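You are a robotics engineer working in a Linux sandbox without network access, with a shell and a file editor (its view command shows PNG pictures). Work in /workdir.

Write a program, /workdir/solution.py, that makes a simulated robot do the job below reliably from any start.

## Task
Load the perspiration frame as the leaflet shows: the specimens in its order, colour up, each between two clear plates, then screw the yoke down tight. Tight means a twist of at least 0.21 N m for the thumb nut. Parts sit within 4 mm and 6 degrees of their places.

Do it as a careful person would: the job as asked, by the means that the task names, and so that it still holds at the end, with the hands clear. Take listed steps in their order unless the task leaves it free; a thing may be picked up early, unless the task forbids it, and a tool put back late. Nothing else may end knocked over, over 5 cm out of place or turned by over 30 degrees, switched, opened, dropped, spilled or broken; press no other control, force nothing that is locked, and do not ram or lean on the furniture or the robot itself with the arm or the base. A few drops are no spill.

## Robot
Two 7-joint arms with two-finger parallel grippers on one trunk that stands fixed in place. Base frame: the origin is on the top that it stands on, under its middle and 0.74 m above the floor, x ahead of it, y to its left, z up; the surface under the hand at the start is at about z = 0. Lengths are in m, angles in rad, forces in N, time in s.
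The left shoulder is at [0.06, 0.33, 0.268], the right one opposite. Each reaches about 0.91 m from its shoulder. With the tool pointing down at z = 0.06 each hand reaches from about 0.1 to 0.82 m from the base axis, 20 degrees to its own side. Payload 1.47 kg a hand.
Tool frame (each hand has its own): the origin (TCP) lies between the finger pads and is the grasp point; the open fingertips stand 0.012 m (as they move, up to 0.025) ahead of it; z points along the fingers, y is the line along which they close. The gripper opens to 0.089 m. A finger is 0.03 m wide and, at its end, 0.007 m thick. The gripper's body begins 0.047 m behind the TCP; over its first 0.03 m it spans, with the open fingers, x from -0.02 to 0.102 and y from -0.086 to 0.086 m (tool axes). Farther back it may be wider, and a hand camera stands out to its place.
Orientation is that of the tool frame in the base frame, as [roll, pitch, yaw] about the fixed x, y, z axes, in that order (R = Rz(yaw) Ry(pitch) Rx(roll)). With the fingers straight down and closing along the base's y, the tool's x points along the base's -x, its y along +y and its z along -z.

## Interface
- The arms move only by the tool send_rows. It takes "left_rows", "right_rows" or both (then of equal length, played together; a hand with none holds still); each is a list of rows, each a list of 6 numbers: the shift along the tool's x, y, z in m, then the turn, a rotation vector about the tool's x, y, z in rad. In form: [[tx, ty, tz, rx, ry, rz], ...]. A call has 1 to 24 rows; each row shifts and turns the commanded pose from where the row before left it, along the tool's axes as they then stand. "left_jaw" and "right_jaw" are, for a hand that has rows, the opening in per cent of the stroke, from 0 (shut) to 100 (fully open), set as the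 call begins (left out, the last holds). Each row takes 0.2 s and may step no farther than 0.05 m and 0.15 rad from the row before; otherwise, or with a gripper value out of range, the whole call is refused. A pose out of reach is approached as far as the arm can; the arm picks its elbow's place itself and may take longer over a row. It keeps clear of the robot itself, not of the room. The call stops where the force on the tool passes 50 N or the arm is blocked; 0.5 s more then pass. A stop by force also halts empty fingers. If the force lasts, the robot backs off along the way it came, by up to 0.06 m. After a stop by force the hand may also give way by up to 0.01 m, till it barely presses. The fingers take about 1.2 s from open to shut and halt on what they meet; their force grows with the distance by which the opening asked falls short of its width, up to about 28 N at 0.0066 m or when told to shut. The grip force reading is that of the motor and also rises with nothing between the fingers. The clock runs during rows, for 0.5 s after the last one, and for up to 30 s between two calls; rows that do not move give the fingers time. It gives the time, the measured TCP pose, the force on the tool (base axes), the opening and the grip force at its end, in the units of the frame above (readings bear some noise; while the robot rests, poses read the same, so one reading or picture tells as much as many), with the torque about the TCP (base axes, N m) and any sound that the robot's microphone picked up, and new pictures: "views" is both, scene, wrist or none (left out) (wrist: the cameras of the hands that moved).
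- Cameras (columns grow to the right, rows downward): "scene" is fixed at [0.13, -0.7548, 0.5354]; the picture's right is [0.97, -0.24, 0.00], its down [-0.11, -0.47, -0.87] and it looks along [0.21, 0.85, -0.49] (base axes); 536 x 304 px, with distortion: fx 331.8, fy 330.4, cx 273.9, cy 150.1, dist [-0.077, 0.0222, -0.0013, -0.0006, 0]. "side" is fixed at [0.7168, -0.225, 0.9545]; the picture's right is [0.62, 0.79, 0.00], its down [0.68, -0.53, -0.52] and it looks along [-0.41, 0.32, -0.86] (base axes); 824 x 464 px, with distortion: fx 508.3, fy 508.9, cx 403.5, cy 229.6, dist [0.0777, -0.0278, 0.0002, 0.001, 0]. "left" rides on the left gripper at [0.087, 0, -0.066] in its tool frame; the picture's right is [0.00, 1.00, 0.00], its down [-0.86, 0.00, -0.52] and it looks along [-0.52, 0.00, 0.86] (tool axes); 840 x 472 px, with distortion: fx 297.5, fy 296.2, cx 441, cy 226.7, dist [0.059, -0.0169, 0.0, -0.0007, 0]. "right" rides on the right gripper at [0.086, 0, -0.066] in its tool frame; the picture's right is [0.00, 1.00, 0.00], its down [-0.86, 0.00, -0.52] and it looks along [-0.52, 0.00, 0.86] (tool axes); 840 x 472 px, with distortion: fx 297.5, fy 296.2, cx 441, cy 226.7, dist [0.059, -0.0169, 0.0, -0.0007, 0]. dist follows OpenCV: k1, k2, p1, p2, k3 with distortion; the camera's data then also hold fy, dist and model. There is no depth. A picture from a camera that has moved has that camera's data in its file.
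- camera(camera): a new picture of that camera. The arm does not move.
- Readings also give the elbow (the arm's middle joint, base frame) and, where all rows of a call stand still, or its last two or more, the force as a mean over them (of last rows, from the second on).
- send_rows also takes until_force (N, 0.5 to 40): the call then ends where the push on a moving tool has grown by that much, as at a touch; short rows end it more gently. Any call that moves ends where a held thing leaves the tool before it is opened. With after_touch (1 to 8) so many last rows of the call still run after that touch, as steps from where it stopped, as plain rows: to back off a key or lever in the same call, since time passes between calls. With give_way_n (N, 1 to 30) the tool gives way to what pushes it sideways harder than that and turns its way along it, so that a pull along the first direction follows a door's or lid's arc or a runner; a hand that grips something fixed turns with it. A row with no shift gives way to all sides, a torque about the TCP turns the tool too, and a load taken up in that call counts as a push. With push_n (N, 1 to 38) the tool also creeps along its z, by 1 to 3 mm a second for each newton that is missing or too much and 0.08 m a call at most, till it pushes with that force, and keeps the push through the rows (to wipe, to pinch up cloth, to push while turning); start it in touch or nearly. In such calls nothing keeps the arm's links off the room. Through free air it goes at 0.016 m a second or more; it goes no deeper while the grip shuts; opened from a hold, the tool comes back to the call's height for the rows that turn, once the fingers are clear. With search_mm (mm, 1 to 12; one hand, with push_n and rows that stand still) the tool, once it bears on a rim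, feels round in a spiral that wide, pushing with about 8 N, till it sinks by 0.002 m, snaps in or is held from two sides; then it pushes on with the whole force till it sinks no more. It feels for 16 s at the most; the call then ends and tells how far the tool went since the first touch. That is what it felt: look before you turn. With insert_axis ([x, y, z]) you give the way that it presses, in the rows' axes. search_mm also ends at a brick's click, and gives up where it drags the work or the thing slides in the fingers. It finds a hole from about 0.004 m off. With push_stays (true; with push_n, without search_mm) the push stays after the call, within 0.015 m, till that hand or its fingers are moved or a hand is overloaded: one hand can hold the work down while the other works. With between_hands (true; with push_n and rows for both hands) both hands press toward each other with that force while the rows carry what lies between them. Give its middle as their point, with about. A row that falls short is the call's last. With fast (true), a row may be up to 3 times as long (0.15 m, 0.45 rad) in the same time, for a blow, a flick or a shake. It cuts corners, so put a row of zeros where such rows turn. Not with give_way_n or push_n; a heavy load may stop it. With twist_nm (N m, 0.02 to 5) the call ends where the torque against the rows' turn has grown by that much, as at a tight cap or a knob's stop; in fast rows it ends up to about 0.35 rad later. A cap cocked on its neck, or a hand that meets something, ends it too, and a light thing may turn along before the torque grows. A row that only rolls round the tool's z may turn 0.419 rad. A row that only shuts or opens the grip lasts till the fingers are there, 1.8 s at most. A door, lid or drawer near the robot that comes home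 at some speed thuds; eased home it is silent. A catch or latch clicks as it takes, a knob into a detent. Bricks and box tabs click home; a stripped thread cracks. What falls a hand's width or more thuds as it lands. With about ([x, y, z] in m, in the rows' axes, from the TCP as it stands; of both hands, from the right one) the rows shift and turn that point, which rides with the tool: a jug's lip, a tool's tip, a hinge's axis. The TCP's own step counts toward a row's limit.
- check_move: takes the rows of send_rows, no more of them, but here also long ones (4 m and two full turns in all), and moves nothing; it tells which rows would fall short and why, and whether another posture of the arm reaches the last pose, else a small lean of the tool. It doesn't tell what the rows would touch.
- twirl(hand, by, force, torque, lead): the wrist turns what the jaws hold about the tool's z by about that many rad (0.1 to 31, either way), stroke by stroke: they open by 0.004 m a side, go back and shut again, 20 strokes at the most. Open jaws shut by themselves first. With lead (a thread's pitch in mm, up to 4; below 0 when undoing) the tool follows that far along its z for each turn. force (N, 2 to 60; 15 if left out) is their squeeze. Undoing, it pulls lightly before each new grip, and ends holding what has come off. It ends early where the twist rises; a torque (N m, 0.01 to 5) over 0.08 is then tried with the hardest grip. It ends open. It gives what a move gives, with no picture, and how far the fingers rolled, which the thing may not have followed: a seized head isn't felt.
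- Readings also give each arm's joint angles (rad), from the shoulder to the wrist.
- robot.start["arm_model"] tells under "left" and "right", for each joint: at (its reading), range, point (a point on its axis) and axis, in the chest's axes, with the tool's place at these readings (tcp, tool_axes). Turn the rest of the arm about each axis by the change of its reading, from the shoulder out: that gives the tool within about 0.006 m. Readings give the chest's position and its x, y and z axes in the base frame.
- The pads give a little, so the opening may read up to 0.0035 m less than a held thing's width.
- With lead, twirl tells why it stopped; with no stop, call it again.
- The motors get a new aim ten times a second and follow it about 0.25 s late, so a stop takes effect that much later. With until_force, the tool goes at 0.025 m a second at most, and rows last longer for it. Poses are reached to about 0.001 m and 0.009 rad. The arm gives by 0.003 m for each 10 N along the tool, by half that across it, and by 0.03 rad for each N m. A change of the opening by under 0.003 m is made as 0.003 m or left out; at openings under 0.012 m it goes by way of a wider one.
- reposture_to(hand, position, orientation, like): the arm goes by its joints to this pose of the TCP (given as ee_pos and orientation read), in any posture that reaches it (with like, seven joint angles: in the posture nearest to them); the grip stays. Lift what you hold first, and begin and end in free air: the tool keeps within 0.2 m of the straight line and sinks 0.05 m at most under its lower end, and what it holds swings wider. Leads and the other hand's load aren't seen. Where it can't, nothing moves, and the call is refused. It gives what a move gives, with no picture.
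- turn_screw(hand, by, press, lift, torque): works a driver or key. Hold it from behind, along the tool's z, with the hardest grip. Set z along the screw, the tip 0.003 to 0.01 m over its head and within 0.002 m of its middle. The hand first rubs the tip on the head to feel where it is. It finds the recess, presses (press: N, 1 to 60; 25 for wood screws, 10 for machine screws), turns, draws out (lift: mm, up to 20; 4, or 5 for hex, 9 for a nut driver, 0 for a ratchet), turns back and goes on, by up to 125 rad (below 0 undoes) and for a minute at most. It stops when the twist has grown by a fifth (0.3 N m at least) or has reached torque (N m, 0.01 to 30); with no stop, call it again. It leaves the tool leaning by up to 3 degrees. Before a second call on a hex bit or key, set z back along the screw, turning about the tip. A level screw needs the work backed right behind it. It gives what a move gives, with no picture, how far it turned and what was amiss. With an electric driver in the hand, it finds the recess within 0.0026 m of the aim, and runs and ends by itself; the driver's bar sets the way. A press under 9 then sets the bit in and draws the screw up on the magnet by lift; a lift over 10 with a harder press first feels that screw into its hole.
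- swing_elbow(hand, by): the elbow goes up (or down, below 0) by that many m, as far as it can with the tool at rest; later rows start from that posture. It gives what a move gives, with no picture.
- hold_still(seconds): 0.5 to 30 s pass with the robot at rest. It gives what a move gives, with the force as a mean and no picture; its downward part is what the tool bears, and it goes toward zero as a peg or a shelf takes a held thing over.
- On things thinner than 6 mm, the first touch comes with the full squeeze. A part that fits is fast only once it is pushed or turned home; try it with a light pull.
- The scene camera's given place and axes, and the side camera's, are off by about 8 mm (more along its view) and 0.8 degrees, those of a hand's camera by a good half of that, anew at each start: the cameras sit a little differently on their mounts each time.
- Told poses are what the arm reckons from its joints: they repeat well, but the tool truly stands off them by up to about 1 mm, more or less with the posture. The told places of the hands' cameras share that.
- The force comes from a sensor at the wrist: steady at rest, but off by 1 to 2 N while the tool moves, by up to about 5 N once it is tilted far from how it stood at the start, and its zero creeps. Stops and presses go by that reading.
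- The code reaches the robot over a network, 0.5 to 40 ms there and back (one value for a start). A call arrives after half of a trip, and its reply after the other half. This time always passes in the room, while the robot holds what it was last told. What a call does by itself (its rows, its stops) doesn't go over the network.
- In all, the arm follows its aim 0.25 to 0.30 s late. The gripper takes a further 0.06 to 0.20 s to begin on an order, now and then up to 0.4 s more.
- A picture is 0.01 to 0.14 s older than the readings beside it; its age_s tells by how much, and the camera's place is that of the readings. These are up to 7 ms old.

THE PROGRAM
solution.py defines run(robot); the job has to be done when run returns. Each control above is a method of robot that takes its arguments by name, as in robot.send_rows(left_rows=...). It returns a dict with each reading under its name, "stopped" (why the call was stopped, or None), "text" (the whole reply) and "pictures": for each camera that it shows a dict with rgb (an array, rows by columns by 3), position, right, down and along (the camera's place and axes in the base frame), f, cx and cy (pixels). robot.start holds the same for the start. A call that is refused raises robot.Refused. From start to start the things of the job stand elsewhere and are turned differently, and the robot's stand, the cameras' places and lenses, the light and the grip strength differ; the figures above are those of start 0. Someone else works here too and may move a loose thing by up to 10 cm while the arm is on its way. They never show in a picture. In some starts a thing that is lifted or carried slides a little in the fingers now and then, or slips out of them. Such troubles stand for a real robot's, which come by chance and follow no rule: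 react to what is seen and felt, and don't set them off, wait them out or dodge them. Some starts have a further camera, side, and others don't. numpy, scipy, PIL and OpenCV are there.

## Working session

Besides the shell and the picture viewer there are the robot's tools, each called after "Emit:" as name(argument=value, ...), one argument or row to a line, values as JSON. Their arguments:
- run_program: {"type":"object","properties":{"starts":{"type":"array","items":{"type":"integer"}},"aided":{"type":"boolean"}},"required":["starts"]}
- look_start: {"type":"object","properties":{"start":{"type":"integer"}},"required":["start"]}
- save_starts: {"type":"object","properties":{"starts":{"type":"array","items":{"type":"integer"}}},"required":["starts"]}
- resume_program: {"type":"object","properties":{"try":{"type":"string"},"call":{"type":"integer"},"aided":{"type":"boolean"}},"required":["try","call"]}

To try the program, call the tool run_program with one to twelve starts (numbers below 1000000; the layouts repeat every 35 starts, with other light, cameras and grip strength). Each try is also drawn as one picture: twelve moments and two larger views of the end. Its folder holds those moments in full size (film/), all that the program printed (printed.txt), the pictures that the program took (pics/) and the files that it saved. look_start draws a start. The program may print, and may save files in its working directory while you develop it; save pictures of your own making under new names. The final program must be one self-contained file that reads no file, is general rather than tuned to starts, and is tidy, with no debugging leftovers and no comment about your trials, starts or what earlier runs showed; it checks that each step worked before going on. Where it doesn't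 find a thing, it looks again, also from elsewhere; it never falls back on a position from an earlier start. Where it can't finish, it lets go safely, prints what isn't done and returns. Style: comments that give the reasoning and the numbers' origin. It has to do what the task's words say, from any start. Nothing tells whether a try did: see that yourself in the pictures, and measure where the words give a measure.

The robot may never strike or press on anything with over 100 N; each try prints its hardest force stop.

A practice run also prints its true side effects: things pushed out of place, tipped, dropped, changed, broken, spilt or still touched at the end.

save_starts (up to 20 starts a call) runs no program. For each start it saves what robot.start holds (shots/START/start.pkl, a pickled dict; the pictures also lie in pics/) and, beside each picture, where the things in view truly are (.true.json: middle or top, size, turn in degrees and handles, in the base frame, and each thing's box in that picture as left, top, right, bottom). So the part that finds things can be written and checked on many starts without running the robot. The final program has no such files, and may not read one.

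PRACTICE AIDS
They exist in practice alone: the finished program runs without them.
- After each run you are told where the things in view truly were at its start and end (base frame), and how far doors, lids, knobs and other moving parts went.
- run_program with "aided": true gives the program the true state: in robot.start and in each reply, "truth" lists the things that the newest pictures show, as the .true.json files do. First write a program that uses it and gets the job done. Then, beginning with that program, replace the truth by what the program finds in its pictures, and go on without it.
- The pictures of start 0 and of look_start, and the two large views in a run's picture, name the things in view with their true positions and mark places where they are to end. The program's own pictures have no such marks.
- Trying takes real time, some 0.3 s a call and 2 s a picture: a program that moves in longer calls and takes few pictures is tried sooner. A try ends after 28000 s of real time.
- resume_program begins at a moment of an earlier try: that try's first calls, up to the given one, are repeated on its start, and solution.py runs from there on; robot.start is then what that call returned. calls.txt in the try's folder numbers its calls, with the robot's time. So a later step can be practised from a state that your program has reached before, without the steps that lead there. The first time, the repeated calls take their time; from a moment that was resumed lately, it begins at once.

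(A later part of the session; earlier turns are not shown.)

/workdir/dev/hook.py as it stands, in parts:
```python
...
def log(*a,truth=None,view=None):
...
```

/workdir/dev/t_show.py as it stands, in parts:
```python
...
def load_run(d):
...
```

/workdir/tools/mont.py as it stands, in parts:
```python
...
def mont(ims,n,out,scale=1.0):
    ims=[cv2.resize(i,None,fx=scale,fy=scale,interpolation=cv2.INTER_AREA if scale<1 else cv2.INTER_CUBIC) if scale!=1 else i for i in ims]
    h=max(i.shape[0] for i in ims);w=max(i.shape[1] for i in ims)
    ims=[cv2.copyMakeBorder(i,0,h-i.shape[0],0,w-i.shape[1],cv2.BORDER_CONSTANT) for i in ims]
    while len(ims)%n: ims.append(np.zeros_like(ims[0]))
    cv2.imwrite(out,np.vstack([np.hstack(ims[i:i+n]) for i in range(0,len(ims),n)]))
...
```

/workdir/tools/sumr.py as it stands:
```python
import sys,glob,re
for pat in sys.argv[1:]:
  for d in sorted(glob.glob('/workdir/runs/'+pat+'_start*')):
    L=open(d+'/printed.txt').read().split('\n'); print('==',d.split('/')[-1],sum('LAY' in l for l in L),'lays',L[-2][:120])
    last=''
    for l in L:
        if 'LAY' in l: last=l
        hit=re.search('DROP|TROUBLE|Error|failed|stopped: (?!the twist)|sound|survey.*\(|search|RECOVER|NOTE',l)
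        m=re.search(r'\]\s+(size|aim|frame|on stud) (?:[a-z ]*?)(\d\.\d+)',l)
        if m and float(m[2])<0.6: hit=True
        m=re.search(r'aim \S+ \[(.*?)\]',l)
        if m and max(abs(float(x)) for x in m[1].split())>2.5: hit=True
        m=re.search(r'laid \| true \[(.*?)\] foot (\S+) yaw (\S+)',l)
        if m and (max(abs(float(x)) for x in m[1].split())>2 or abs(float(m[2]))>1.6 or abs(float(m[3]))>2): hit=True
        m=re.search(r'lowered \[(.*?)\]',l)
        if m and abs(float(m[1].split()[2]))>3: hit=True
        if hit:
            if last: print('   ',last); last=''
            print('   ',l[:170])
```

Emit:
run_program(
  starts=[1,2,3,5,6,7],
  aided=true,
)

```text
start 1: the program ran to its end; ended at 168 s after 94 calls; force stops 0; side effects: pf plate4 is still touched; picture: runs/021_start1/film.png
truly, at the start (base frame, m): frame base middle [0.188, -0.008, 0.045], turned 87.0 degrees; acrylic plate middle [0.213, 0.177, 0.015], turned -3.0 degrees; webbing specimen middle [0.296, -0.299, 0.013], turned -22.0 degrees; acrylic plate middle [0.217, 0.267, 0.015], turned -3.0 degrees; webbing specimen middle [0.35, -0.163, 0.013], turned -22.0 degrees; acrylic plate middle [0.221, 0.357, 0.015], turned -3.0 degrees; webbing specimen middle [0.269, -0.366, 0.013], turned -22.0 degrees; acrylic plate middle [0.464, 0.308, 0.015], turned -7.0 degrees; webbing specimen middle [0.323, -0.231, 0.013], turned -22.0 degrees; acrylic plate middle [0.475, 0.397, 0.015], turned -7.0 degrees; pressure plate middle [0.453, 0.219, 0.023], turned -7.0 degrees; yoke bar middle [0.327, 0.045, 0.004], turned 37.0 degrees; thumb nut middle [0.472, -0.193, 0.008], turned 40.0 degrees; thumb nut middle [0.446, -0.045, 0.008], turned -6.0 degrees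; plate rest middle [0.464, 0.308, 0.006], turned -97.0 degrees; leaflet middle [0.643, -0.036, 0.133], turned -89.0 degrees
truly, at the end (base frame, m): frame base middle [0.188, -0.008, 0.045], turned 87.0 degrees; acrylic plate middle [0.213, 0.177, 0.015], turned -3.0 degrees; webbing specimen middle [0.296, -0.299, 0.013], turned -22.0 degrees; acrylic plate middle [0.217, 0.267, 0.015], turned -3.0 degrees; webbing specimen middle [0.35, -0.163, 0.013], turned -22.0 degrees; acrylic plate middle [0.221, 0.357, 0.015], turned -3.0 degrees; webbing specimen middle [0.269, -0.366, 0.013], turned -22.0 degrees; acrylic plate middle [0.464, 0.308, 0.015], turned -7.0 degrees; webbing specimen middle [0.323, -0.231, 0.013], turned -22.0 degrees; acrylic plate middle [0.189, -0.01, 0.105], turned -93.0 degrees; pressure plate middle [0.453, 0.219, 0.023], turned -7.0 degrees; yoke bar middle [0.327, 0.045, 0.004], turned 37.0 degrees; thumb nut middle [0.472, -0.193, 0.008], turned 40.0 degrees; thumb nut middle [0.446, -0.045, 0.008], turned -6.0 degrees; plate rest middle [0.217, 0.267, 0.006], turned -93.0 degrees; plate rest middle [0.31, -0.265, 0.006], turned -112.0 degrees
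[18] survey [ 0.55 -0.04] [] True
[24]   read [[0.091, 0.0, 0.0, 0.0], [0.005, 0.0, 0.0, 0.07], [0.0, 0.101, 0.0, 0.0], [0.001, 0.002, 0.05, 0.0]]
[24] LAY clear plate
[31]   calib 0.9166666666666666 [185.8  -5.8  -4.9   0.1   0.5  86.3]
[34]   calib 0.9583333333333334 [186.   -5.5  -5.3  -0.    0.7  86.3]
[37]   calib 0.9791666666666666 [186.   -9.3  -5.3  -0.5   0.3  86.3]
[40]   calib 0.9375 [190.3  -9.7  -5.3  -0.2   0.   86.4]
[40] calibrated left 0.2982634031632305 [-2.7  0.5 -5.2 -0.4 -0.  -0. ] [188.3  -7.7   0.    0.    0.   86.3]
[43]   size clear plate 0.88 [ 2.2  1.  -2.6  0.   0.1  0.2] | true [-1.8 -0.2] foot 2.6 yaw 0.3 tilt 0
[45]   size clear plate 0.83 [ 0.8 -0.1 -1.8  0.3  0.4 -0. ] | true [-2.6 -0.1] foot 1.8 yaw 0.3 tilt 0
[47]   low [ 0.4 -0.1  0.2 -0.2 -0.2  0.1]
[52]   aim 0.48 [-0.6 -0.4  0.5 -0.  -1.7 -0.1] | true [-1.6 -0.3] foot -1.3 yaw 0.8 tilt 1
[52]   frame 1.0 [0.5 0.1 0.2] | true [-0.8  0.2] foot 0.0 yaw 0.5 tilt 0
[56]   lowered [-0.1 -0.1 74.5  0.1  0.3 -0.1] [ 0.2  1.  -0.2] [-0.04, 0.03, 0.01]
[60]   aim 0.53 [-0.6 -0.4  0.2  0.1 -1.3 -0.2] | true [-1.3  0.6] foot -0.1 yaw 0.8 tilt 0
[60]   frame 1.0 [-0.  -0.2 -0. ] | true [-0.8  0.4] foot 0.0 yaw 0.5 tilt 0
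[64]   lowered [ 0.2  0.3 74.1  0.1  0.2 -0.1] [ 0.2  0.6 -0.5] [-0.02, 0.03, 0.01]
[68]   aim 0.42 [-0.6 -0.4  0.8  0.  -1.9 -0.2] | true [-1.3 -0.5] foot -1.1 yaw 0.8 tilt 0
[68]   frame 1.0 [-0.2  0.1 -0.1] | true [-0.6  0.3] foot 0.0 yaw 0.6 tilt 0
[75]   lowered [ 0.4 -0.4 61.1  0.2 -0.1  0. ] [0.8 4.4 1.5] [-0.1, 0.02, 0.04]
[79]   aim 0.39 [-0.6 -0.3  0.8 -0.  -1.5 -0.1] | true [-1.9 -0.1] foot -1.1 yaw -0.2 tilt 1
[79]   frame 1.0 [ 0.  -0.1  0.1] | true [-0.6  0.5] foot 0.0 yaw 0.5 tilt 0
[85]   lowered [ 0.4  0.1 59.7  0.1 -0.  -0.3] [-0.1  1.  -0.6] [0.0, 0.02, -0.01]
[89]   aim 0.41 [-0.4 -0.4  1.6 -0.  -0.1 -0.2] | true [-1.3 -0.3] foot -3.9 yaw 0.5 tilt 3
[89]   frame 1.0 [-0.2 -0.  -0. ] | true [-0.4  0.5] foot 0.0 yaw 0.6 tilt 0
[93]   lowered [-0.1 -0.  72.4  0.   0.2  0.1] [ 0.1  0.3 -1.3] [-0.06, -0.01, 0.01]
TROUBLE the clear plate doesn't go into the frame
real 139

start 2: the program ran to its end; ended at 441 s after 232 calls; force stops 0; side effects: none; picture: runs/021_start2/film.png
truly, at the start (base frame, m): frame base middle [0.18, 0.108, 0.045], turned 54.0 degrees; acrylic plate middle [0.204, 0.298, 0.015], turned 2.0 degrees; webbing specimen middle [0.247, -0.205, 0.013], turned -12.0 degrees; acrylic plate middle [0.201, 0.388, 0.015], turned 2.0 degrees; webbing specimen middle [0.277, -0.062, 0.013], turned -12.0 degrees; acrylic plate middle [0.199, 0.478, 0.015], turned 2.0 degrees; webbing specimen middle [0.232, -0.277, 0.013], turned -12.0 degrees; acrylic plate middle [0.461, 0.376, 0.015], turned -3.0 degrees; webbing specimen middle [0.262, -0.134, 0.013], turned -12.0 degrees; acrylic plate middle [0.466, 0.466, 0.015], turned -3.0 degrees; pressure plate middle [0.456, 0.286, 0.023], turned -3.0 degrees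; yoke bar middle [0.438, -0.199, 0.004], turned 151.0 degrees; thumb nut middle [0.361, 0.175, 0.008], turned 137.0 degrees; thumb nut middle [0.452, 0.083, 0.008], turned -11.0 degrees; leaflet middle [0.653, 0.062, 0.133], turned -87.0 degrees; plate rest middle [0.461, 0.376, 0.006], turned -93.0 degrees
truly, at the end (base frame, m): frame base middle [0.18, 0.108, 0.045], turned 54.0 degrees; acrylic plate middle [0.181, 0.107, 0.038], turned 54.0 degrees; webbing specimen middle [0.181, 0.106, 0.02], turned 54.0 degrees; acrylic plate middle [0.18, 0.107, 0.031], turned -126.0 degrees; webbing specimen middle [0.181, 0.108, 0.027], turned 54.0 degrees; acrylic plate middle [0.199, 0.478, 0.015], turned 2.0 degrees; webbing specimen middle [0.181, 0.107, 0.035], turned 54.0 degrees; acrylic plate middle [0.18, 0.107, 0.024], turned -126.0 degrees; webbing specimen middle [0.18, 0.108, 0.042], turned 54.0 degrees; acrylic plate middle [0.18, 0.106, 0.017], turned 54.0 degrees; pressure plate middle [0.456, 0.286, 0.023], turned -3.0 degrees; yoke bar middle [0.438, -0.199, 0.004], turned 151.0 degrees; thumb nut middle [0.361, 0.175, 0.008], turned 137.0 degrees; thumb nut middle [0.452, 0.083, 0.008], turned -11.0 degrees; plate rest middle [0.201, 0.388, 0.006], turned -88.0 degrees; plate rest middle [0.254, -0.17, 0.006], turned -102.0 degrees
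 0.1  0.1  0.1 -0.2 -0.   0.2]
[143]   aim 0.87 [-1.1  0.1 -0.5 -0.  -0.5  0. ] | true [ 0.4 -0. ] foot 0.6 yaw -0.3 tilt 0
[143]   frame 1.0 [ 0.3 -0.1 -0.1] | true [0.2 0.8] foot 0.0 yaw -0.0 tilt 0
[151]   lowered [-0.4  0.2 -0.8  0.1 -0.1 -0.3] [ 0.3 -0.1  1.6] [0.11, -0.03, -0.02]
[154]   laid | true [0.2 0.8] foot 0.2 yaw -0.0 tilt 0
[154] LAY yellow specimen
[154]   reposture left [ 1.21 -0.72  0.06  2.65  0.05  1.22  1.04]
[160]   size yellow specimen 1.0 [ 6.6  1.7  1.2  0.   0.1 -0.9] | true [0.4 0.1] foot -1.2 yaw 0.1 tilt 0
[162]   size yellow specimen 0.98 [-0.1 -0.   0.8  0.1 -0.1 -0. ] | true [0.6 0.2] foot -0.8 yaw 0.1 tilt 0
[164]   low [-0.2  0.1 -0.3  0.1  0.   0.2]
[169]   aim 0.88 [ 0.8 -0.   0.5  0.1  0.  -0.1] | true [0.4 0.4] foot -0.1 yaw -0.1 tilt 0
[169]   frame 0.97 [ 0.2  0.  -0.1] | true [0.  0.7] foot 0.0 yaw 0.0 tilt 0
[177]   lowered [-0.3 -0.1  1.6 -0.1 -0.2  0.1] [0.1 0.2 0.6] [-0.06, -0.01, -0.01]
[180]   laid | true [0.2 0.6] foot 0.2 yaw 0.0 tilt 0
[180] LAY clear plate
[180]   reposture left [ 1.56 -0.45 -1.05  2.23  2.72 -1.18 -2.42]
[186]   size clear plate 0.92 [-10.8  -3.7  -2.3   0.2   0.1   1.5] | true [1.1 0. ] foot 2.3 yaw 0.5 tilt 0
[188]   size clear plate 0.85 [-0.3  0.2 -1.3  0.1  0.1 -0. ] | true [ 1.4 -0.2] foot 1.3 yaw 0.5 tilt 0
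[190]   low [-0.3 -0.3  0.4 -0.1  0.2  0.1]
[195]   aim 0.77 [-1.7  0.1 -0.6  0.2 -0.6  0. ] | true [ 0.7 -0.7] foot -0.2 yaw 0.3 tilt 0
[195]   frame 1.0 [ 0.1 -0.2  0. ] | true [-0.   0.9] foot 0.0 yaw 0.0 tilt 0
[203]   lowered [ 0.1  0.3 -0.5 -0.3 -0.1 -0.1] [0.2 0.3 0.7] [-0.05, 0.06, -0.03]
[206]   laid | true [0.3 0.5] foot -0.2 yaw 0.0 tilt 0
[206] LAY green specimen
[206]   reposture left [ 1.23 -0.72 -0.06  2.65 -0.05  1.22  1.  ]
  [209] reposture left [ 1.23 -0.72 -0.06  2.65 -0.05  1.22  1.  ] [1.175, -0.723, -0.021, 2.646, -0.012, 1.216, 0.967]
[212]   size green specimen 0.98 [ 3.7  0.7  1.6  0.1 -0.3 -0.8] | true [1. 0.] foot -1.6 yaw 0.1 tilt 0
[214]   size green specimen 0.88 [ 0.7  0.   0.9 -0.   0.3  0. ] | true [ 0.3 -0. ] foot -0.9 yaw 0.0 tilt 0
[216]   low [ 0.4  0.2  0.7 -0.3 -0.3 -0.2]
[221]   aim 0.75 [ 0.3  0.2 -1.8 -0.1  1.4  0.2] | true [ 0.  -0.5] foot 0.8 yaw 0.1 tilt 0
[221]   frame 0.93 [-0.1  0.5 -0.1] | true [0.1 0.5] foot 0.0 yaw 0.1 tilt 0
[229]   lowered [-0.   0.2  0.1 -0.2  0.1  0.1] [0.4 0.4 1. ] [-0.02, 0.01, 0.0]
[232]   laid | true [-0.1 -0.5] foot -0.2 yaw 0.1 tilt 0
[232] LAY clear plate
TROUBLE no clear plate is in reach
real 357

start 3: the program ran to its end; ended at 277 s after 168 calls; force stops 0; side effects: none; picture: runs/021_start3/film.png
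truly, at the start (base frame, m): frame base middle [0.28, -0.232, 0.045], turned -180.0 degrees; acrylic plate middle [0.178, -0.001, 0.015], turned -5.0 degrees; webbing specimen middle [0.251, -0.529, 0.013], turned 15.0 degrees; acrylic plate middle [0.185, 0.089, 0.015], turned -5.0 degrees; webbing specimen middle [0.214, -0.388, 0.013], turned 15.0 degrees; acrylic plate middle [0.193, 0.178, 0.015], turned -5.0 degrees; webbing specimen middle [0.269, -0.6, 0.013], turned 15.0 degrees; acrylic plate middle [0.44, 0.122, 0.015], turned -9.0 degrees; webbing specimen middle [0.233, -0.458, 0.013], turned 15.0 degrees; acrylic plate middle [0.454, 0.211, 0.015], turned -9.0 degrees; pressure plate middle [0.426, 0.034, 0.023], turned -9.0 degrees; yoke bar middle [0.447, -0.242, 0.004], turned 100.0 degrees; thumb nut middle [0.403, -0.491, 0.008], turned -144.0 degrees; thumb nut middle [0.23, -0.089, 0.008], turned -85.0 degrees; plate rest middle [0.44, 0.122, 0.006], turned -99.0 degrees; leaflet middle [0.658, -0.188, 0.133], turned -89.0 degrees
truly, at the end (base frame, m): frame base middle [0.28, -0.232, 0.045], turned -180.0 degrees; acrylic plate middle [0.282, -0.233, 0.024], turned 0.0 degrees; webbing specimen middle [0.281, -0.232, 0.02], turned 0.0 degrees; acrylic plate middle [0.281, -0.233, 0.017], turned -180.0 degrees; webbing specimen middle [0.279, -0.242, 0.028], turned -180.0 degrees; acrylic plate middle [0.193, 0.178, 0.015], turned -5.0 degrees; webbing specimen middle [0.269, -0.6, 0.013], turned 15.0 degrees; acrylic plate middle [0.44, 0.122, 0.015], turned -9.0 degrees; webbing specimen middle [0.233, -0.458, 0.013], turned 15.0 degrees; acrylic plate middle [0.454, 0.211, 0.015], turned -9.0 degrees; pressure plate middle [0.426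, 0.034, 0.023], turned -9.0 degrees; yoke bar middle [0.447, -0.242, 0.004], turned 100.0 degrees; thumb nut middle [0.403, -0.491, 0.008], turned -144.0 degrees; thumb nut middle [0.23, -0.089, 0.008], turned -85.0 degrees; plate rest middle [0.242, -0.494, 0.006], turned -75.0 degrees; plate rest middle [0.185, 0.089, 0.006], turned -95.0 degrees
 0.019 m and 0.0 rad
[126]   reposture right [ 1.   -1.32 -0.84  2.56 -0.82  1.72 -2.83]
  [130] check:  9: joint 2, 4 at its end (1 is at the shoulder); short by 0.018 m and 0.0 
  [131] check:  9: joint 2, 4 at its end (1 is at the shoulder); short by 0.018 m and 0.0 
  [132] check:  9: joint 2, 4 at its end (1 is at the shoulder); short by 0.018 m and 0.0 
  [133] check:  9: joint 2, 4 at its end (1 is at the shoulder); short by 0.018 m and 0.0 
  [134] check:  9: joint 2, 4 at its end (1 is at the shoulder); short by 0.018 m and 0.0 
  [135] check:  9: joint 2, 4 at its end (1 is at the shoulder); short by 0.018 m and 0.0 
[135]   reposture right [ 1.   -1.32 -0.85  2.56 -0.82  1.72  0.31]
  [138] reposture right [ 1.   -1.32 -0.85  2.56 -0.82  1.72  0.31] [0.937, -1.257, -0.833, 2.569, -0.785, 1.656, 0.264]
  [139] check:  9: the arm would meet the robot's body; short by 0.018 m and 0.0 rad; anot
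  [140] check:  9: the arm would meet the robot's body; short by 0.018 m and 0.0 rad; anot
  [141] check:  9: the arm would meet the robot's body; short by 0.018 m and 0.0 rad; anot
  [142] check:  9: the arm would meet the robot's body; short by 0.018 m and 0.0 rad; anot
  [143] check:  9: the arm would meet the robot's body; short by 0.018 m and 0.0 rad; anot
  [144] check:  9: the arm would meet the robot's body; short by 0.018 m and 0.0 rad; anot
  [145] check:  9: the arm would meet the robot's body; short by 0.018 m and 0.0 rad; anot
  [146] check:  9: the arm would meet the robot's body; short by 0.018 m and 0.0 rad; anot
  [147] check:  9: the arm would meet the robot's body; short by 0.018 m and 0.0 rad; anot
  [148] check:  9: the arm would meet the robot's body; short by 0.018 m and 0.0 rad; anot
  [149] check:  9: the arm would meet the robot's body; short by 0.018 m and 0.0 rad; anot
  [150] check:  9: the arm would meet the robot's body; short by 0.018 m and 0.0 rad; anot
[150]   reposture right [ 0.92 -0.35 -0.98  2.22  2.82 -1.14 -0.16]
[156]   size blue specimen 1.0 [-8.4 -8.1  2.5 -0.2 -0.2 -1.1] | true [-0.3  2.2] foot -2.5 yaw 1.1 tilt 0
[158]   size blue specimen 0.94 [ 0.9  0.5  1.3 -0.3  0.4  0.2] | true [-1.2  1.7] foot -1.3 yaw 0.9 tilt 0
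[160]   low [-0.2  0.3  0.1 -0.1 -0.1  0.1]
  [165] send_rows stopped: stopped in row 4 (right hand): the held thing left the tool
[168]   DROPPED [ 279.3 -232.6  140.2 -179.9    0.2    0.2] | true [-1.4 -1. ] foot 19.0 yaw 0.1 tilt 0
TROUBLE the blue specimen has slipped out of the fingers
real 248

start 5: the program ran to its end; ended at 254 s after 155 calls; force stops 0; side effects: pf plate3 is still touched; picture: runs/021_start5/film.png
truly, at the start (base frame, m): frame base middle [0.401, 0.127, 0.045], turned -179.0 degrees; acrylic plate middle [0.212, 0.216, 0.015], turned -3.0 degrees; webbing specimen middle [0.222, -0.245, 0.013], turned -24.0 degrees; acrylic plate middle [0.217, 0.306, 0.015], turned -3.0 degrees; webbing specimen middle [0.28, -0.111, 0.013], turned -24.0 degrees; acrylic plate middle [0.221, 0.396, 0.015], turned -3.0 degrees; webbing specimen middle [0.192, -0.312, 0.013], turned -24.0 degrees; acrylic plate middle [0.44, 0.376, 0.015], turned -7.0 degrees; webbing specimen middle [0.251, -0.178, 0.013], turned -24.0 degrees; acrylic plate middle [0.45, 0.465, 0.015], turned -7.0 degrees; pressure plate middle [0.429, 0.286, 0.023], turned -7.0 degrees; yoke bar middle [0.443, -0.06, 0.004], turned -10.0 degrees; thumb nut middle [0.113, 0.079, 0.008], turned -80.0 degrees; thumb nut middle [0.418, -0.198, 0.008], turned -78.0 degrees; leaflet middle [0.648, -0.045, 0.133], turned -93.0 degrees; plate rest middle [0.44, 0.376, 0.006], turned -97.0 degrees
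truly, at the end (base frame, m): frame base middle [0.401, 0.127, 0.045], turned -179.0 degrees; acrylic plate middle [0.212, 0.216, 0.015], turned -3.0 degrees; webbing specimen middle [0.402, 0.127, 0.02], turned 2.0 degrees; acrylic plate middle [0.217, 0.306, 0.015], turned -3.0 degrees; webbing specimen middle [0.28, -0.111, 0.013], turned -24.0 degrees; acrylic plate middle [0.221, 0.396, 0.015], turned -3.0 degrees; webbing specimen middle [0.192, -0.312, 0.013], turned -24.0 degrees; acrylic plate middle [0.402, 0.127, 0.107], turned 1.0 degrees; webbing specimen middle [0.251, -0.178, 0.013], turned -24.0 degrees; acrylic plate middle [0.402, 0.127, 0.017], turned 1.0 degrees; pressure plate middle [0.429, 0.286, 0.023], turned -7.0 degrees; yoke bar middle [0.443, -0.06, 0.004], turned -10.0 degrees; thumb nut middle [0.113, 0.079, 0.008], turned -80.0 degrees; thumb nut middle [0.418, -0.198, 0.008], turned -78.0 degrees; plate rest middle [0.44, 0.376, 0.006], turned -97.0 degrees; plate rest middle [0.217, 0.306, 0.006], turned -93.0 degrees
]   aim 0.81 [0.  0.  0.4 0.  2.9 0.1] | true [-2.3 -0.7] foot -2.2 yaw -0.6 tilt 4
[61]   frame 1.0 [-0.3 -0.1 -0.1] | true [0.1 0.6] foot 0.0 yaw -0.4 tilt 0
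[74]   lowered [ 0.7  0.  -0.5  0.  -0.3 -0.2] [-2.1 -0.9 -0.5] [0.09, 0.16, -0.03]
[77]   laid | true [-1.1 -0.6] foot 0.0 yaw -0.4 tilt 0
[77] LAY red specimen
[80]   size red specimen 1.0 [ 9.1  9.2  0.3  0.  -0.2 -1.2] | true [-0.4  0.1] foot -0.3 yaw -0.3 tilt 0
[82]   size red specimen 0.88 [ 0.3  0.4  0.1 -0.3  0.   0. ] | true [-0.7 -0.4] foot -0.1 yaw -0.3 tilt 0
[84]   low [-0.8  0.2 -0.3  0.1 -0.  -0.3]
[89]   aim 0.92 [ 0.6  0.9 -0.1 -0.2  0.  -0.1] | true [-1.3 -0.3] foot -0.3 yaw -0.1 tilt 0
[89]   frame 1.0 [-0.1  0.1  0. ] | true [0.1 0.5] foot 0.0 yaw -0.4 tilt 0
[97]   lowered [-0.7  0.2  0.7 -0.2  0.1  0.2] [0.2 0.  0.1] [0.05, 0.06, 0.0]
[100]   laid | true [-1.1 -0.5] foot 0.0 yaw 0.6 tilt 0
[100] LAY clear plate
[103]   size clear plate 0.92 [-1.2  3.7 -2.6 -0.2 -0.2  0.9] | true [-1.5 -0.7] foot 2.6 yaw -0.4 tilt 0
[105]   size clear plate 0.85 [ 0.8  0.2 -1.6 -0.2  0.3  0. ] | true [-2.4 -0.9] foot 1.6 yaw -0.4 tilt 0
[107]   low [-0.  -0.   0.3 -0.4  0.2 -0.4]
[112]   aim 0.74 [-0.4  0.4 -2.1 -0.2 -1.3  0.2] | true [-2.1  0.2] foot 1.5 yaw -0.6 tilt 1
[112]   frame 1.0 [ 0.1 -0.1  0. ] | true [-0.   0.7] foot 0.0 yaw -0.4 tilt 0
[117]   lowered [ 0.3  0.7 64.9  0.  -0.2 -0.4] [ 0.8 -0.2 -0.5] [0.03, 0.12, -0.01]
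[121]   aim 0.74 [-0.   0.   0.1  0.   0.3  0. ] | true [-2.2 -0.9] foot 1.0 yaw -0.6 tilt 1
[121]   frame 1.0 [-0.1 -0.1 -0.1] | true [0.  0.8] foot 0.0 yaw -0.4 tilt 0
[125]   lowered [-0.5 -0.1 64.6  0.  -0.3  0.4] [ 0.1 -0.4 -0.7] [0.06, 0.01, -0.01]
[129]   aim 0.81 [ 0.  -0.   0.1 -0.   1.3 -0. ] | true [-1.7 -0.3] foot -0.5 yaw -0.2 tilt 3
[129]   frame 1.0 [0.2 0.2 0. ] | true [-0.1  0.6] foot 0.0 yaw -0.4 tilt 0
[133]   lowered [ 0.1  0.  64.6  0.1  0.  -0.2] [ 0.1 -0.6 -0.3] [0.07, 0.05, -0.02]
[137]   aim 0.84 [-0.   0.   0.1 -0.1  0.3  0. ] | true [-1.4 -0.7] foot 1.1 yaw -0.6 tilt 1
[137]   frame 1.0 [ 0.1  0.2 -0. ] | true [-0.2  0.4] foot 0.0 yaw -0.4 tilt 0
[142]   lowered [ 0.5  0.3 64.1  0.3 -0.   0.2] [ 0.2 -0.2 -0.1] [0.03, 0.03, -0.01]
[146]   aim 0.77 [ 0.1 -0.   0.   0.1  0.6 -0. ] | true [-2.3 -0.1] foot 0.2 yaw -0.3 tilt 2
[146]   frame 1.0 [-0.1 -0.1 -0. ] | true [-0.1  0.5] foot 0.0 yaw -0.4 tilt 0
[154]   lowered [ 0.8 -0.3 48.7 -0.1 -0.2 -0.1] [-1.1 -0.5  0.1] [0.04, 0.06, -0.02]
TROUBLE the clear plate doesn't go into the frame
real 219

start 6: the program ran to its end; ended at 336 s after 183 calls; force stops 0; side effects: none; picture: runs/021_start6/film.png
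truly, at the start (base frame, m): frame base middle [0.277, 0.166, 0.045], turned -169.0 degrees; acrylic plate middle [0.242, 0.382, 0.015], turned 19.0 degrees; webbing specimen middle [0.202, -0.15, 0.013], turned -9.0 degrees; acrylic plate middle [0.213, 0.467, 0.015], turned 19.0 degrees; webbing specimen middle [0.225, -0.006, 0.013], turned -9.0 degrees; acrylic plate middle [0.184, 0.552, 0.015], turned 19.0 degrees; webbing specimen middle [0.191, -0.222, 0.013], turned -9.0 degrees; acrylic plate middle [0.411, 0.501, 0.015], turned 18.0 degrees; webbing specimen middle [0.214, -0.078, 0.013], turned -9.0 degrees; acrylic plate middle [0.382, 0.586, 0.015], turned 18.0 degrees; pressure plate middle [0.439, 0.415, 0.023], turned 18.0 degrees; yoke bar middle [0.351, -0.188, 0.004], turned 91.0 degrees; thumb nut middle [0.423, 0.138, 0.008], turned -49.0 degrees; thumb nut middle [0.324, 0.044, 0.008], turned -58.0 degrees; plate rest middle [0.411, 0.501, 0.006], turned -72.0 degrees; leaflet middle [0.585, 0.121, 0.133], turned -90.0 degrees
truly, at the end (base frame, m): frame base middle [0.277, 0.166, 0.045], turned -169.0 degrees; acrylic plate middle [0.242, 0.382, 0.015], turned 19.0 degrees; webbing specimen middle [0.276, 0.165, 0.02], turned 10.0 degrees; acrylic plate middle [0.213, 0.467, 0.015], turned 19.0 degrees; webbing specimen middle [0.277, 0.167, 0.028], turned 11.0 degrees; acrylic plate middle [0.184, 0.552, 0.015], turned 19.0 degrees; webbing specimen middle [0.191, -0.222, 0.013], turned -9.0 degrees; acrylic plate middle [0.277, 0.167, 0.024], turned 12.0 degrees; webbing specimen middle [0.214, -0.078, 0.013], turned -9.0 degrees; acrylic plate middle [0.277, 0.166, 0.017], turned 11.0 degrees; pressure plate middle [0.439,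 0.415, 0.023], turned 18.0 degrees; yoke bar middle [0.351, -0.188, 0.004], turned 91.0 degrees; thumb nut middle [0.423, 0.138, 0.008], turned -49.0 degrees; thumb nut middle [0.324, 0.044, 0.008], turned -58.0 degrees; leaflet middle [0.585, 0.121, 0.133], turned -90.0 degrees; plate rest middle [0.208, -0.114, 0.006], turned -99.0 degrees
 -0.0 tilt 0
[85]   low [ 0.5  0.1 -0.  -0.3 -0.1 -0.2]
[90]   aim 0.92 [-1.   0.1  2.7  0.2  1.9  0.4] | true [ 0.7 -0.4] foot -3.2 yaw -0.7 tilt 0
[90]   frame 0.9 [-0.4 -0.2 -0.1] | true [0.5 1.5] foot 0.0 yaw -0.2 tilt 0
[97]   lowered [-0.3 -0.4  4.1 -0.2  0.2 -0.1] [-0.2 -0.2  0.6] [0.06, -0.06, 0.02]
[101]   aim 0.92 [-0.3 -0.   0.3 -0.1  0.3  0.1] | true [ 1.1 -1.1] foot -4.9 yaw -0.7 tilt 2
[101]   frame 0.9 [-0.  -0.2  0.1] | true [0.6 1.7] foot 0.0 yaw -0.3 tilt 0
[109]   lowered [ 0.2 -0.5  4.8  0.1  0.1 -0.3] [-0.1 -0.2  1.6] [0.06, -0.16, 0.02]
[113]   aim 0.96 [ 0.4  0.2 -0.6 -0.1 -0.4 -0.1] | true [ 0.5 -0.7] foot -3.6 yaw -0.9 tilt 2
[113]   frame 0.9 [-0.2  0.1  0.1] | true [0.8 1.6] foot 0.0 yaw -0.3 tilt 0
[120]   lowered [-0.6  0.2  3.7 -0.2  0.3 -0.3] [-0.5 -0.3  0.3] [0.05, -0.08, 0.01]
[123]   laid | true [ 0.4 -0.8] foot 0.0 yaw -1.3 tilt 0
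[123] LAY clear plate
[129]   size clear plate 0.9 [-8.9  9.2 -2.9 -0.1  0.1 -0.7] | true [0.7 0.8] foot 2.9 yaw -0.1 tilt 0
[131]   size clear plate 0.81 [-0.5 -0.1 -1.7  0.2 -0.3 -0.1] | true [1.2 0.9] foot 1.7 yaw 0.0 tilt 0
[133]   low [-0.4 -0.6  0.   0.   0.1 -0.3]
[138]   aim 0.88 [-1.   0.3 -1.5 -0.1 -0.3 -0.1] | true [-0.7 -1.2] foot 0.6 yaw 0.8 tilt 0
[138]   frame 1.0 [ 0.3  0.9 -0.5] | true [0.5 0.8] foot 0.0 yaw 0.2 tilt 0
[143]   lowered [-0.5 -0.2 52.1 -0.2 -0.  -0.2] [-0.1  0.2 -0.3] [-0.02, -0.03, 0.0]
[147]   aim 0.97 [0.  0.  0.2 0.  1.3 0.1] | true [-0.8 -0.8] foot -0.7 yaw 0.8 tilt 1
[147]   frame 1.0 [ 0.4 -0.2  0.1] | true [0.1 0.9] foot 0.0 yaw 0.1 tilt 0
[153]   lowered [-0.  -0.4 51.4 -0.3  0.2 -0.4] [-0.7  0.3 -0.3] [-0.03, -0.07, 0.01]
[157]   aim 0.86 [-0.   0.   0.3  0.2  1.6  0. ] | true [-1.2 -0.9] foot -1.2 yaw 0.9 tilt 2
[157]   frame 1.0 [-0.4 -0.  -0. ] | true [0.5 0.9] foot 0.0 yaw 0.1 tilt 0
[165]   lowered [-0.1 -0.2 -0.6  0.   0.1  0.3] [-0.4 -0.2  0.9] [0.01, 0.01, 0.0]
[168]   laid | true [-0.7 -1.9] foot -0.4 yaw 1.1 tilt 0
[168] LAY blue specimen
[172]   size blue specimen 0.9 [ 0.7 -1.8  0.6  0.  -0.4 -1.9] | true [-1.  -0.2] foot -0.6 yaw 0.4 tilt 0
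[174]   size blue specimen 1.0 [-1.  -0.1 -0.5  0.3 -0.7 -0.1] | true [-0.  -0.1] foot 0.5 yaw 0.4 tilt 0
[176]   low [-0.4 -0.3 -0.3  0.1  0.   0.2]
  [180] send_rows stopped: stopped in row 10 (left hand): the held thing left the tool
[183]   DROPPED [ 277.5  166.5  140.2   17.6 -179.1   -0.1] | true [-1.9 -1. ] foot 19.0 yaw -1.2 tilt 0
TROUBLE the blue specimen has slipped out of the fingers
real 264

start 7: the program ran to its end; ended at 434 s after 238 calls; force stops 0; side effects: pf yellow is still touched; picture: runs/021_start7/film.png
truly, at the start (base frame, m): frame base middle [0.262, 0.098, 0.045], turned -99.0 degrees; acrylic plate middle [0.212, 0.258, 0.015], turned -5.0 degrees; webbing specimen middle [0.299, -0.257, 0.013], turned -4.0 degrees; acrylic plate middle [0.219, 0.348, 0.015], turned -5.0 degrees; webbing specimen middle [0.308, -0.111, 0.013], turned -4.0 degrees; acrylic plate middle [0.227, 0.437, 0.015], turned -5.0 degrees; webbing specimen middle [0.294, -0.33, 0.013], turned -4.0 degrees; acrylic plate middle [0.459, 0.378, 0.015], turned 1.0 degrees; webbing specimen middle [0.304, -0.184, 0.013], turned -4.0 degrees; acrylic plate middle [0.456, 0.468, 0.015], turned 1.0 degrees; pressure plate middle [0.461, 0.288, 0.023], turned 1.0 degrees; yoke bar middle [0.474, -0.273, 0.004], turned -140.0 degrees; thumb nut middle [0.189, -0.056, 0.008], turned -79.0 degrees; thumb nut middle [0.397, -0.123, 0.008], turned -43.0 degrees; plate rest middle [0.459, 0.378, 0.006], turned -89.0 degrees; plate rest middle [0.219, 0.348, 0.006], turned -95.0 degrees
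truly, at the end (base frame, m): frame base middle [0.262, 0.098, 0.045], turned -99.0 degrees; acrylic plate middle [0.262, 0.098, 0.031], turned -99.0 degrees; webbing specimen middle [0.262, 0.098, 0.02], turned 81.0 degrees; acrylic plate middle [0.219, 0.348, 0.015], turned -5.0 degrees; webbing specimen middle [0.262, 0.099, 0.028], turned 80.0 degrees; acrylic plate middle [0.227, 0.437, 0.015], turned -5.0 degrees; webbing specimen middle [0.261, 0.094, 0.097], turned 82.0 degrees; acrylic plate middle [0.262, 0.099, 0.024], turned -99.0 degrees; webbing specimen middle [0.304, -0.184, 0.013], turned -4.0 degrees; acrylic plate middle [0.263, 0.099, 0.017], turned -99.0 degrees; pressure plate middle [0.461, 0.288, 0.023], turned 1.0 degrees; yoke bar middle [0.474, -0.273, 0.004], turned -140.0 degrees; thumb nut middle [0.189, -0.056, 0.008], turned -79.0 degrees; thumb nut middle [0.397, -0.123, 0.008], turned -43.0 degrees; plate rest middle [0.219, 0.348, 0.006], turned -95.0 degrees; plate rest middle [0.301, -0.221, 0.006], turned -94.0 degrees
 yaw 0.1 tilt 0
[140]   size clear plate 0.92 [ 0.3  0.1 -1.4  0.2  0.1  0. ] | true [-2.  -0.4] foot 1.4 yaw 0.1 tilt 0
[142]   low [ 0.3  0.2 -0.3  0.1 -0.  -0.1]
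[147]   aim 0.82 [-1.  -0.4 -0.9  0.1 -0.5 -0.2] | true [-0.3  0.2] foot 0.8 yaw -0.1 tilt 0
[147]   frame 1.0 [0.7 0.7 0.2] | true [-0.   0.4] foot 0.0 yaw 0.4 tilt 0
[155]   lowered [-0.4 -0.3 -0.8  0.2 -0.1 -0.1] [0.3 0.7 0.6] [-0.03, -0.01, -0.01]
[158]   laid | true [ 0.1 -0.6] foot 0.2 yaw 0.4 tilt 0
[158] LAY yellow specimen
[164]   calib 0.9166666666666666 [269.5  96.8  -8.7  -0.   -0.2  81.1]
[167]   calib 0.9583333333333334 [267.6  94.8  -9.1  -0.2  -0.2  81.1]
[170]   calib 0.9583333333333334 [257.3  91.3  -6.7  -0.1   0.1  81.2]
[173]   calib 0.9166666666666666 [254.7  99.9  -7.8   0.2   0.5  81.3]
[173] calibrated right 0.26950450564618655 [-0.1 -3.3 -9.7  0.3 -0.  -0.1] [262.4  97.8   0.    0.    0.   81.2]
[176]   size yellow specimen 1.0 [-9.8  4.6  0.5  0.1 -0.3 -3.4] | true [ 0.  -0.5] foot -0.5 yaw -0.6 tilt 0
[178]   size yellow specimen 1.0 [-0.3  0.1  0.4 -0.5 -0.2 -0. ] | true [ 0.3 -0.5] foot -0.4 yaw -0.6 tilt 0
[180]   low [-0.   0.2  0.6 -0.1  0.  -0.3]
[185]   aim 0.75 [-2.2  0.1  3.  -0.1  2.1 -0.3] | true [2.2 0. ] foot -3.6 yaw 0.1 tilt 0
[185]   frame 0.95 [-0.4  0.3  0. ] | true [0.6 0.1] foot 0.0 yaw -0.3 tilt 0
[193]   lowered [ 0.3 -0.3  5.3 -0.1  0.2  0.2] [-0.6 -0.8  1.3] [0.05, -0.06, -0.01]
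[197]   aim 0.7 [-1.8  0.7  2.3  0.   1.5 -0.1] | true [ 4.1 -0.9] foot -7.2 yaw 0.6 tilt 2
[197]   frame 0.91 [-0.2 -0.1  0. ] | true [0.8 0.3] foot 0.0 yaw -0.3 tilt 0
[204]   lowered [-1.  -0.1  7.9 -0.   0.4 -0.2] [-0.4 -1.   0.8] [0.05, -0.02, -0.01]
[208]   aim 0.75 [-0.6  0.1  0.7 -0.1  0.4 -0.1] | true [ 5.1 -1.2] foot -9.6 yaw 0.9 tilt 4
[208]   frame 0.91 [0.2 0.2 0.1] | true [0.6 0.1] foot 0.0 yaw -0.4 tilt 0
[215]   lowered [-0.5 -0.1  9.  -0.   0.1 -0.1] [-0.2 -0.7  1.5] [0.13, -0.02, 0.0]
[219]   aim 0.73 [ 0.8  0.  -0.1 -0.3  0.6 -0. ] | true [ 4.  -0.4] foot -9.3 yaw 0.8 tilt 4
[219]   frame 0.95 [-0.   0.1 -0.1] | true [0.7 0. ] foot 0.0 yaw -0.2 tilt 0
[226]   lowered [-0.4 -0.1  9.2  0.1  0.1  0. ] [-0.1 -0.8  1.6] [0.13, -0.01, -0.01]
[230]   aim 0.73 [ 0.3 -0.1 -0.3 -0.2 -0.2  0. ] | true [ 4.  -1.2] foot -9.2 yaw 0.2 tilt 4
[230]   frame 0.86 [-0.3 -0.2  0.1] | true [1.  0.3] foot 0.0 yaw -0.4 tilt 0
[237]   lowered [-0.8 -0.1  8.6 -0.   0.5  0.1] [-0.4 -1.2  1.1] [0.18, -0.04, -0.01]
TROUBLE the yellow specimen doesn't go into the frame
real 341
```

```bash
cd /workdir; python3 tools/sumr.py 021
```

```text
== 021_start1 1 lays real 139
    [24] LAY clear plate
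    [52]   aim 0.48 [-0.6 -0.4  0.5 -0.  -1.7 -0.1] | true [-1.6 -0.3] foot -1.3 yaw 0.8 tilt 1
    [56]   lowered [-0.1 -0.1 74.5  0.1  0.3 -0.1] [ 0.2  1.  -0.2] [-0.04, 0.03, 0.01]
    [60]   aim 0.53 [-0.6 -0.4  0.2  0.1 -1.3 -0.2] | true [-1.3  0.6] foot -0.1 yaw 0.8 tilt 0
    [64]   lowered [ 0.2  0.3 74.1  0.1  0.2 -0.1] [ 0.2  0.6 -0.5] [-0.02, 0.03, 0.01]
    [68]   aim 0.42 [-0.6 -0.4  0.8  0.  -1.9 -0.2] | true [-1.3 -0.5] foot -1.1 yaw 0.8 tilt 0
    [75]   lowered [ 0.4 -0.4 61.1  0.2 -0.1  0. ] [0.8 4.4 1.5] [-0.1, 0.02, 0.04]
    [79]   aim 0.39 [-0.6 -0.3  0.8 -0.  -1.5 -0.1] | true [-1.9 -0.1] foot -1.1 yaw -0.2 tilt 1
    [85]   lowered [ 0.4  0.1 59.7  0.1 -0.  -0.3] [-0.1  1.  -0.6] [0.0, 0.02, -0.01]
    [89]   aim 0.41 [-0.4 -0.4  1.6 -0.  -0.1 -0.2] | true [-1.3 -0.3] foot -3.9 yaw 0.5 tilt 3
    [93]   lowered [-0.1 -0.  72.4  0.   0.2  0.1] [ 0.1  0.3 -1.3] [-0.06, -0.01, 0.01]
    TROUBLE the clear plate doesn't go into the frame
== 021_start2 9 lays real 357
    [232] LAY clear plate
    TROUBLE no clear plate is in reach
== 021_start3 4 lays real 248
    [23] LAY clear plate
    [60]   lowered [ 0.3  0.  41.1  0.  -0.2  0.1] [-3.  -0.4  0.1] [0.04, 0.02, 0.01]
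    [123] LAY blue specimen
      [165] send_rows stopped: stopped in row 4 (right hand): the held thing left the tool
    [168]   DROPPED [ 279.3 -232.6  140.2 -179.9    0.2    0.2] | true [-1.4 -1. ] foot 19.0 yaw 0.1 tilt 0
    TROUBLE the blue specimen has slipped out of the fingers
== 021_start5 3 lays real 219
    [24] LAY clear plate
    [57]   lowered [-0.   0.1 70.  -0.2 -0.2  0.1] [ 0.7 -0.5  0.2] [0.07, 0.11, -0.01]
    [61]   aim 0.81 [0.  0.  0.4 0.  2.9 0.1] | true [-2.3 -0.7] foot -2.2 yaw -0.6 tilt 4
    [100] LAY clear plate
    [117]   lowered [ 0.3  0.7 64.9  0.  -0.2 -0.4] [ 0.8 -0.2 -0.5] [0.03, 0.12, -0.01]
    [125]   lowered [-0.5 -0.1 64.6  0.  -0.3  0.4] [ 0.1 -0.4 -0.7] [0.06, 0.01, -0.01]
    [133]   lowered [ 0.1  0.  64.6  0.1  0.  -0.2] [ 0.1 -0.6 -0.3] [0.07, 0.05, -0.02]
    [142]   lowered [ 0.5  0.3 64.1  0.3 -0.   0.2] [ 0.2 -0.2 -0.1] [0.03, 0.03, -0.01]
    [154]   lowered [ 0.8 -0.3 48.7 -0.1 -0.2 -0.1] [-1.1 -0.5  0.1] [0.04, 0.06, -0.02]
    TROUBLE the clear plate doesn't go into the frame
== 021_start6 4 lays real 264
    [63] LAY red specimen
    [90]   aim 0.92 [-1.   0.1  2.7  0.2  1.9  0.4] | true [ 0.7 -0.4] foot -3.2 yaw -0.7 tilt 0
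    [97]   lowered [-0.3 -0.4  4.1 -0.2  0.2 -0.1] [-0.2 -0.2  0.6] [0.06, -0.06, 0.02]
    [109]   lowered [ 0.2 -0.5  4.8  0.1  0.1 -0.3] [-0.1 -0.2  1.6] [0.06, -0.16, 0.02]
    [120]   lowered [-0.6  0.2  3.7 -0.2  0.3 -0.3] [-0.5 -0.3  0.3] [0.05, -0.08, 0.01]
    [123] LAY clear plate
    [143]   lowered [-0.5 -0.2 52.1 -0.2 -0.  -0.2] [-0.1  0.2 -0.3] [-0.02, -0.03, 0.0]
    [153]   lowered [-0.  -0.4 51.4 -0.3  0.2 -0.4] [-0.7  0.3 -0.3] [-0.03, -0.07, 0.01]
    [168] LAY blue specimen
      [180] send_rows stopped: stopped in row 10 (left hand): the held thing left the tool
    [183]   DROPPED [ 277.5  166.5  140.2   17.6 -179.1   -0.1] | true [-1.9 -1. ] foot 19.0 yaw -1.2 tilt 0
    TROUBLE the blue specimen has slipped out of the fingers
== 021_start7 6 lays real 341
    [158] LAY yellow specimen
    [185]   aim 0.75 [-2.2  0.1  3.  -0.1  2.1 -0.3] | true [2.2 0. ] foot -3.6 yaw 0.1 tilt 0
    [193]   lowered [ 0.3 -0.3  5.3 -0.1  0.2  0.2] [-0.6 -0.8  1.3] [0.05, -0.06, -0.01]
    [204]   lowered [-1.  -0.1  7.9 -0.   0.4 -0.2] [-0.4 -1.   0.8] [0.05, -0.02, -0.01]
    [215]   lowered [-0.5 -0.1  9.  -0.   0.1 -0.1] [-0.2 -0.7  1.5] [0.13, -0.02, 0.0]
    [226]   lowered [-0.4 -0.1  9.2  0.1  0.1  0. ] [-0.1 -0.8  1.6] [0.13, -0.01, -0.01]
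    [237]   lowered [-0.8 -0.1  8.6 -0.   0.5  0.1] [-0.4 -1.2  1.1] [0.18, -0.04, -0.01]
    TROUBLE the yellow specimen doesn't go into the frame/workdir/tools/sumr.py:8: SyntaxWarning: invalid escape sequence '\('
  hit=re.search('DROP|TROUBLE|Error|failed|stopped: (?!the twist)|sound|survey.*\(|search|RECOVER|NOTE',l)
```

```bash
cd /workdir; sed -n 159,168p runs/021_start3/calls.txt; sed -n 175,183p runs/021_start6/calls.txt; python3 - <<'E'
import glob,cv2,sys
sys.path.insert(0,'tools'); from mont import mont
a=sorted(glob.glob('runs/021_start3/pics/*_right.png'))[-1]; b=sorted(glob.glob('runs/021_start6/pics/*_left.png'))[-1]
import pickle
ims=[cv2.imread(f)[0:440,270:620] for f in(a,b)]
for d,c,n in(('021_start1','left',52),('021_start5','left',112),('021_start7','right',185),('021_start6','right',90)):
    L=[l for l in pickle.load(open(f'runs/{d}/log.pkl','rb')) if l['n']==n][0]
    ims.append(cv2.imread(sorted(glob.glob(f"runs/{d}/pics/*_{L['cam']}.png"))[L['k']])[0:440,270:620])
mont(ims,3,'/tmp/m.png',1.2)
E
```

```text
159 261.3 s send_rows
160 263.6 s send_rows
161 265.6 s send_rows
162 267.1 s send_rows
163 267.6 s check_move
164 273.0 s send_rows
165 274.2 s send_rows
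166 275.6 s send_rows
167 276.7 s send_rows
168 276.8 s camera
175 325.2 s send_rows
176 327.6 s send_rows
177 329.7 s send_rows
178 331.3 s send_rows
179 331.5 s check_move
180 333.9 s send_rows
181 335.1 s send_rows
182 336.3 s send_rows
183 336.3 s camera
```

View /tmp/m.png

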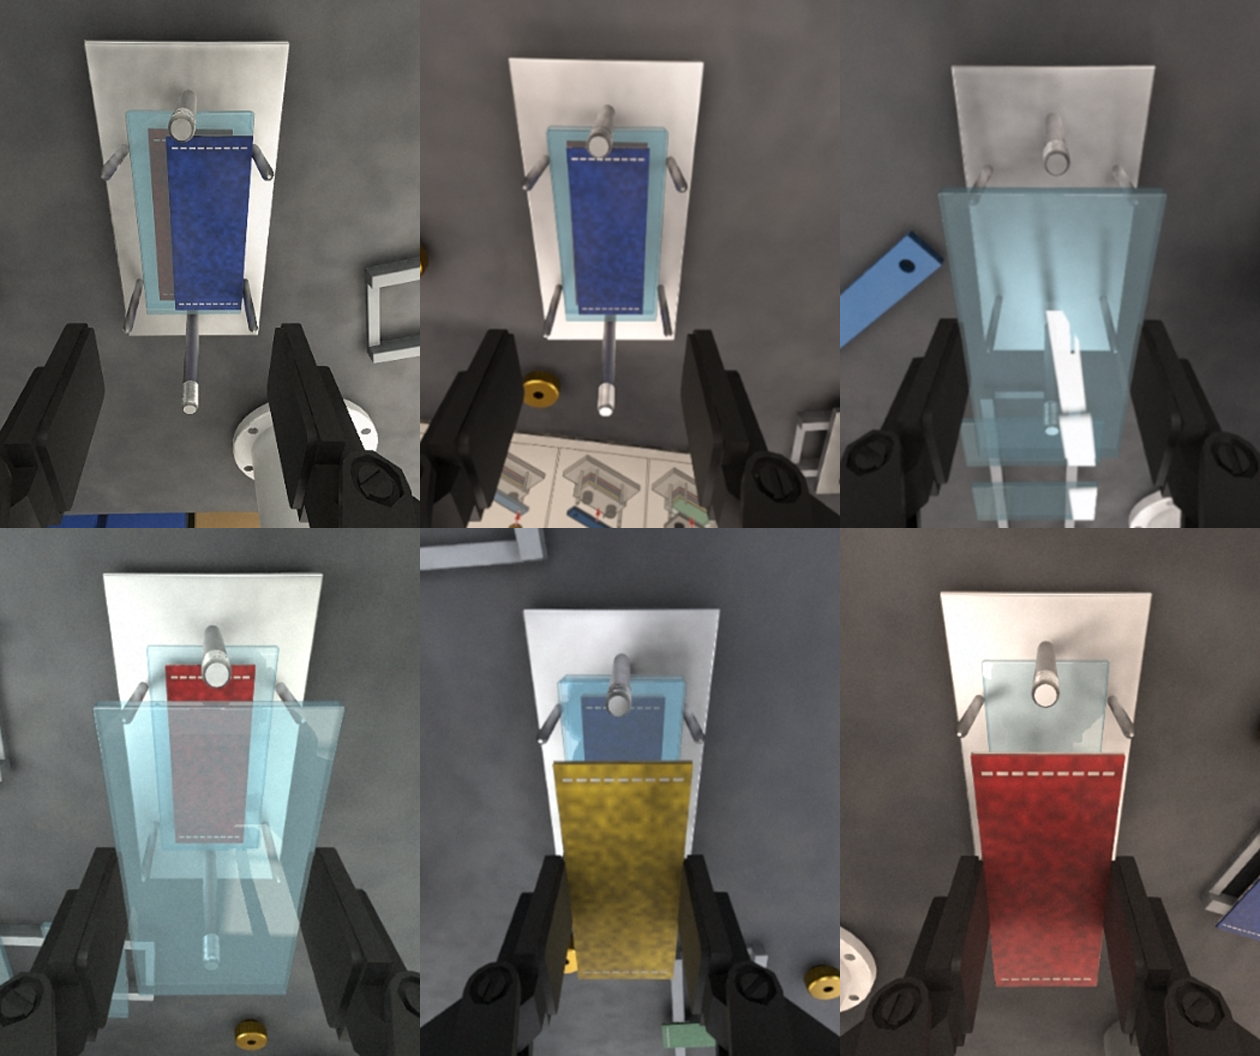

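```bash
cd /workdir; sed -i "s/hit=re.search('DROP/hit=re.search(r'DROP/" tools/sumr.py; cat > /tmp/s.py <<'E'
import sys; sys.path.insert(0,'/workdir/dev')
from t_show import *
ims=[]
for d,n,boxes in(('021_start1',52,((345,140),(400,350))),('021_start5',112,((335,130),(470,350))),('021_start7',185,((370,180),(450,340)))):
    v=load_run('runs/'+d)[n]; raw=cv2.imread(v.file)
    for x,y in boxes: ims.append(cv2.resize(raw[y:y+60,x:x+80],None,fx=7,fy=7,interpolation=cv2.INTER_CUBIC)[:330])
mont(ims,2,'/tmp/m.png')
E
python3 /tmp/s.py
```

```text
(no output)
```

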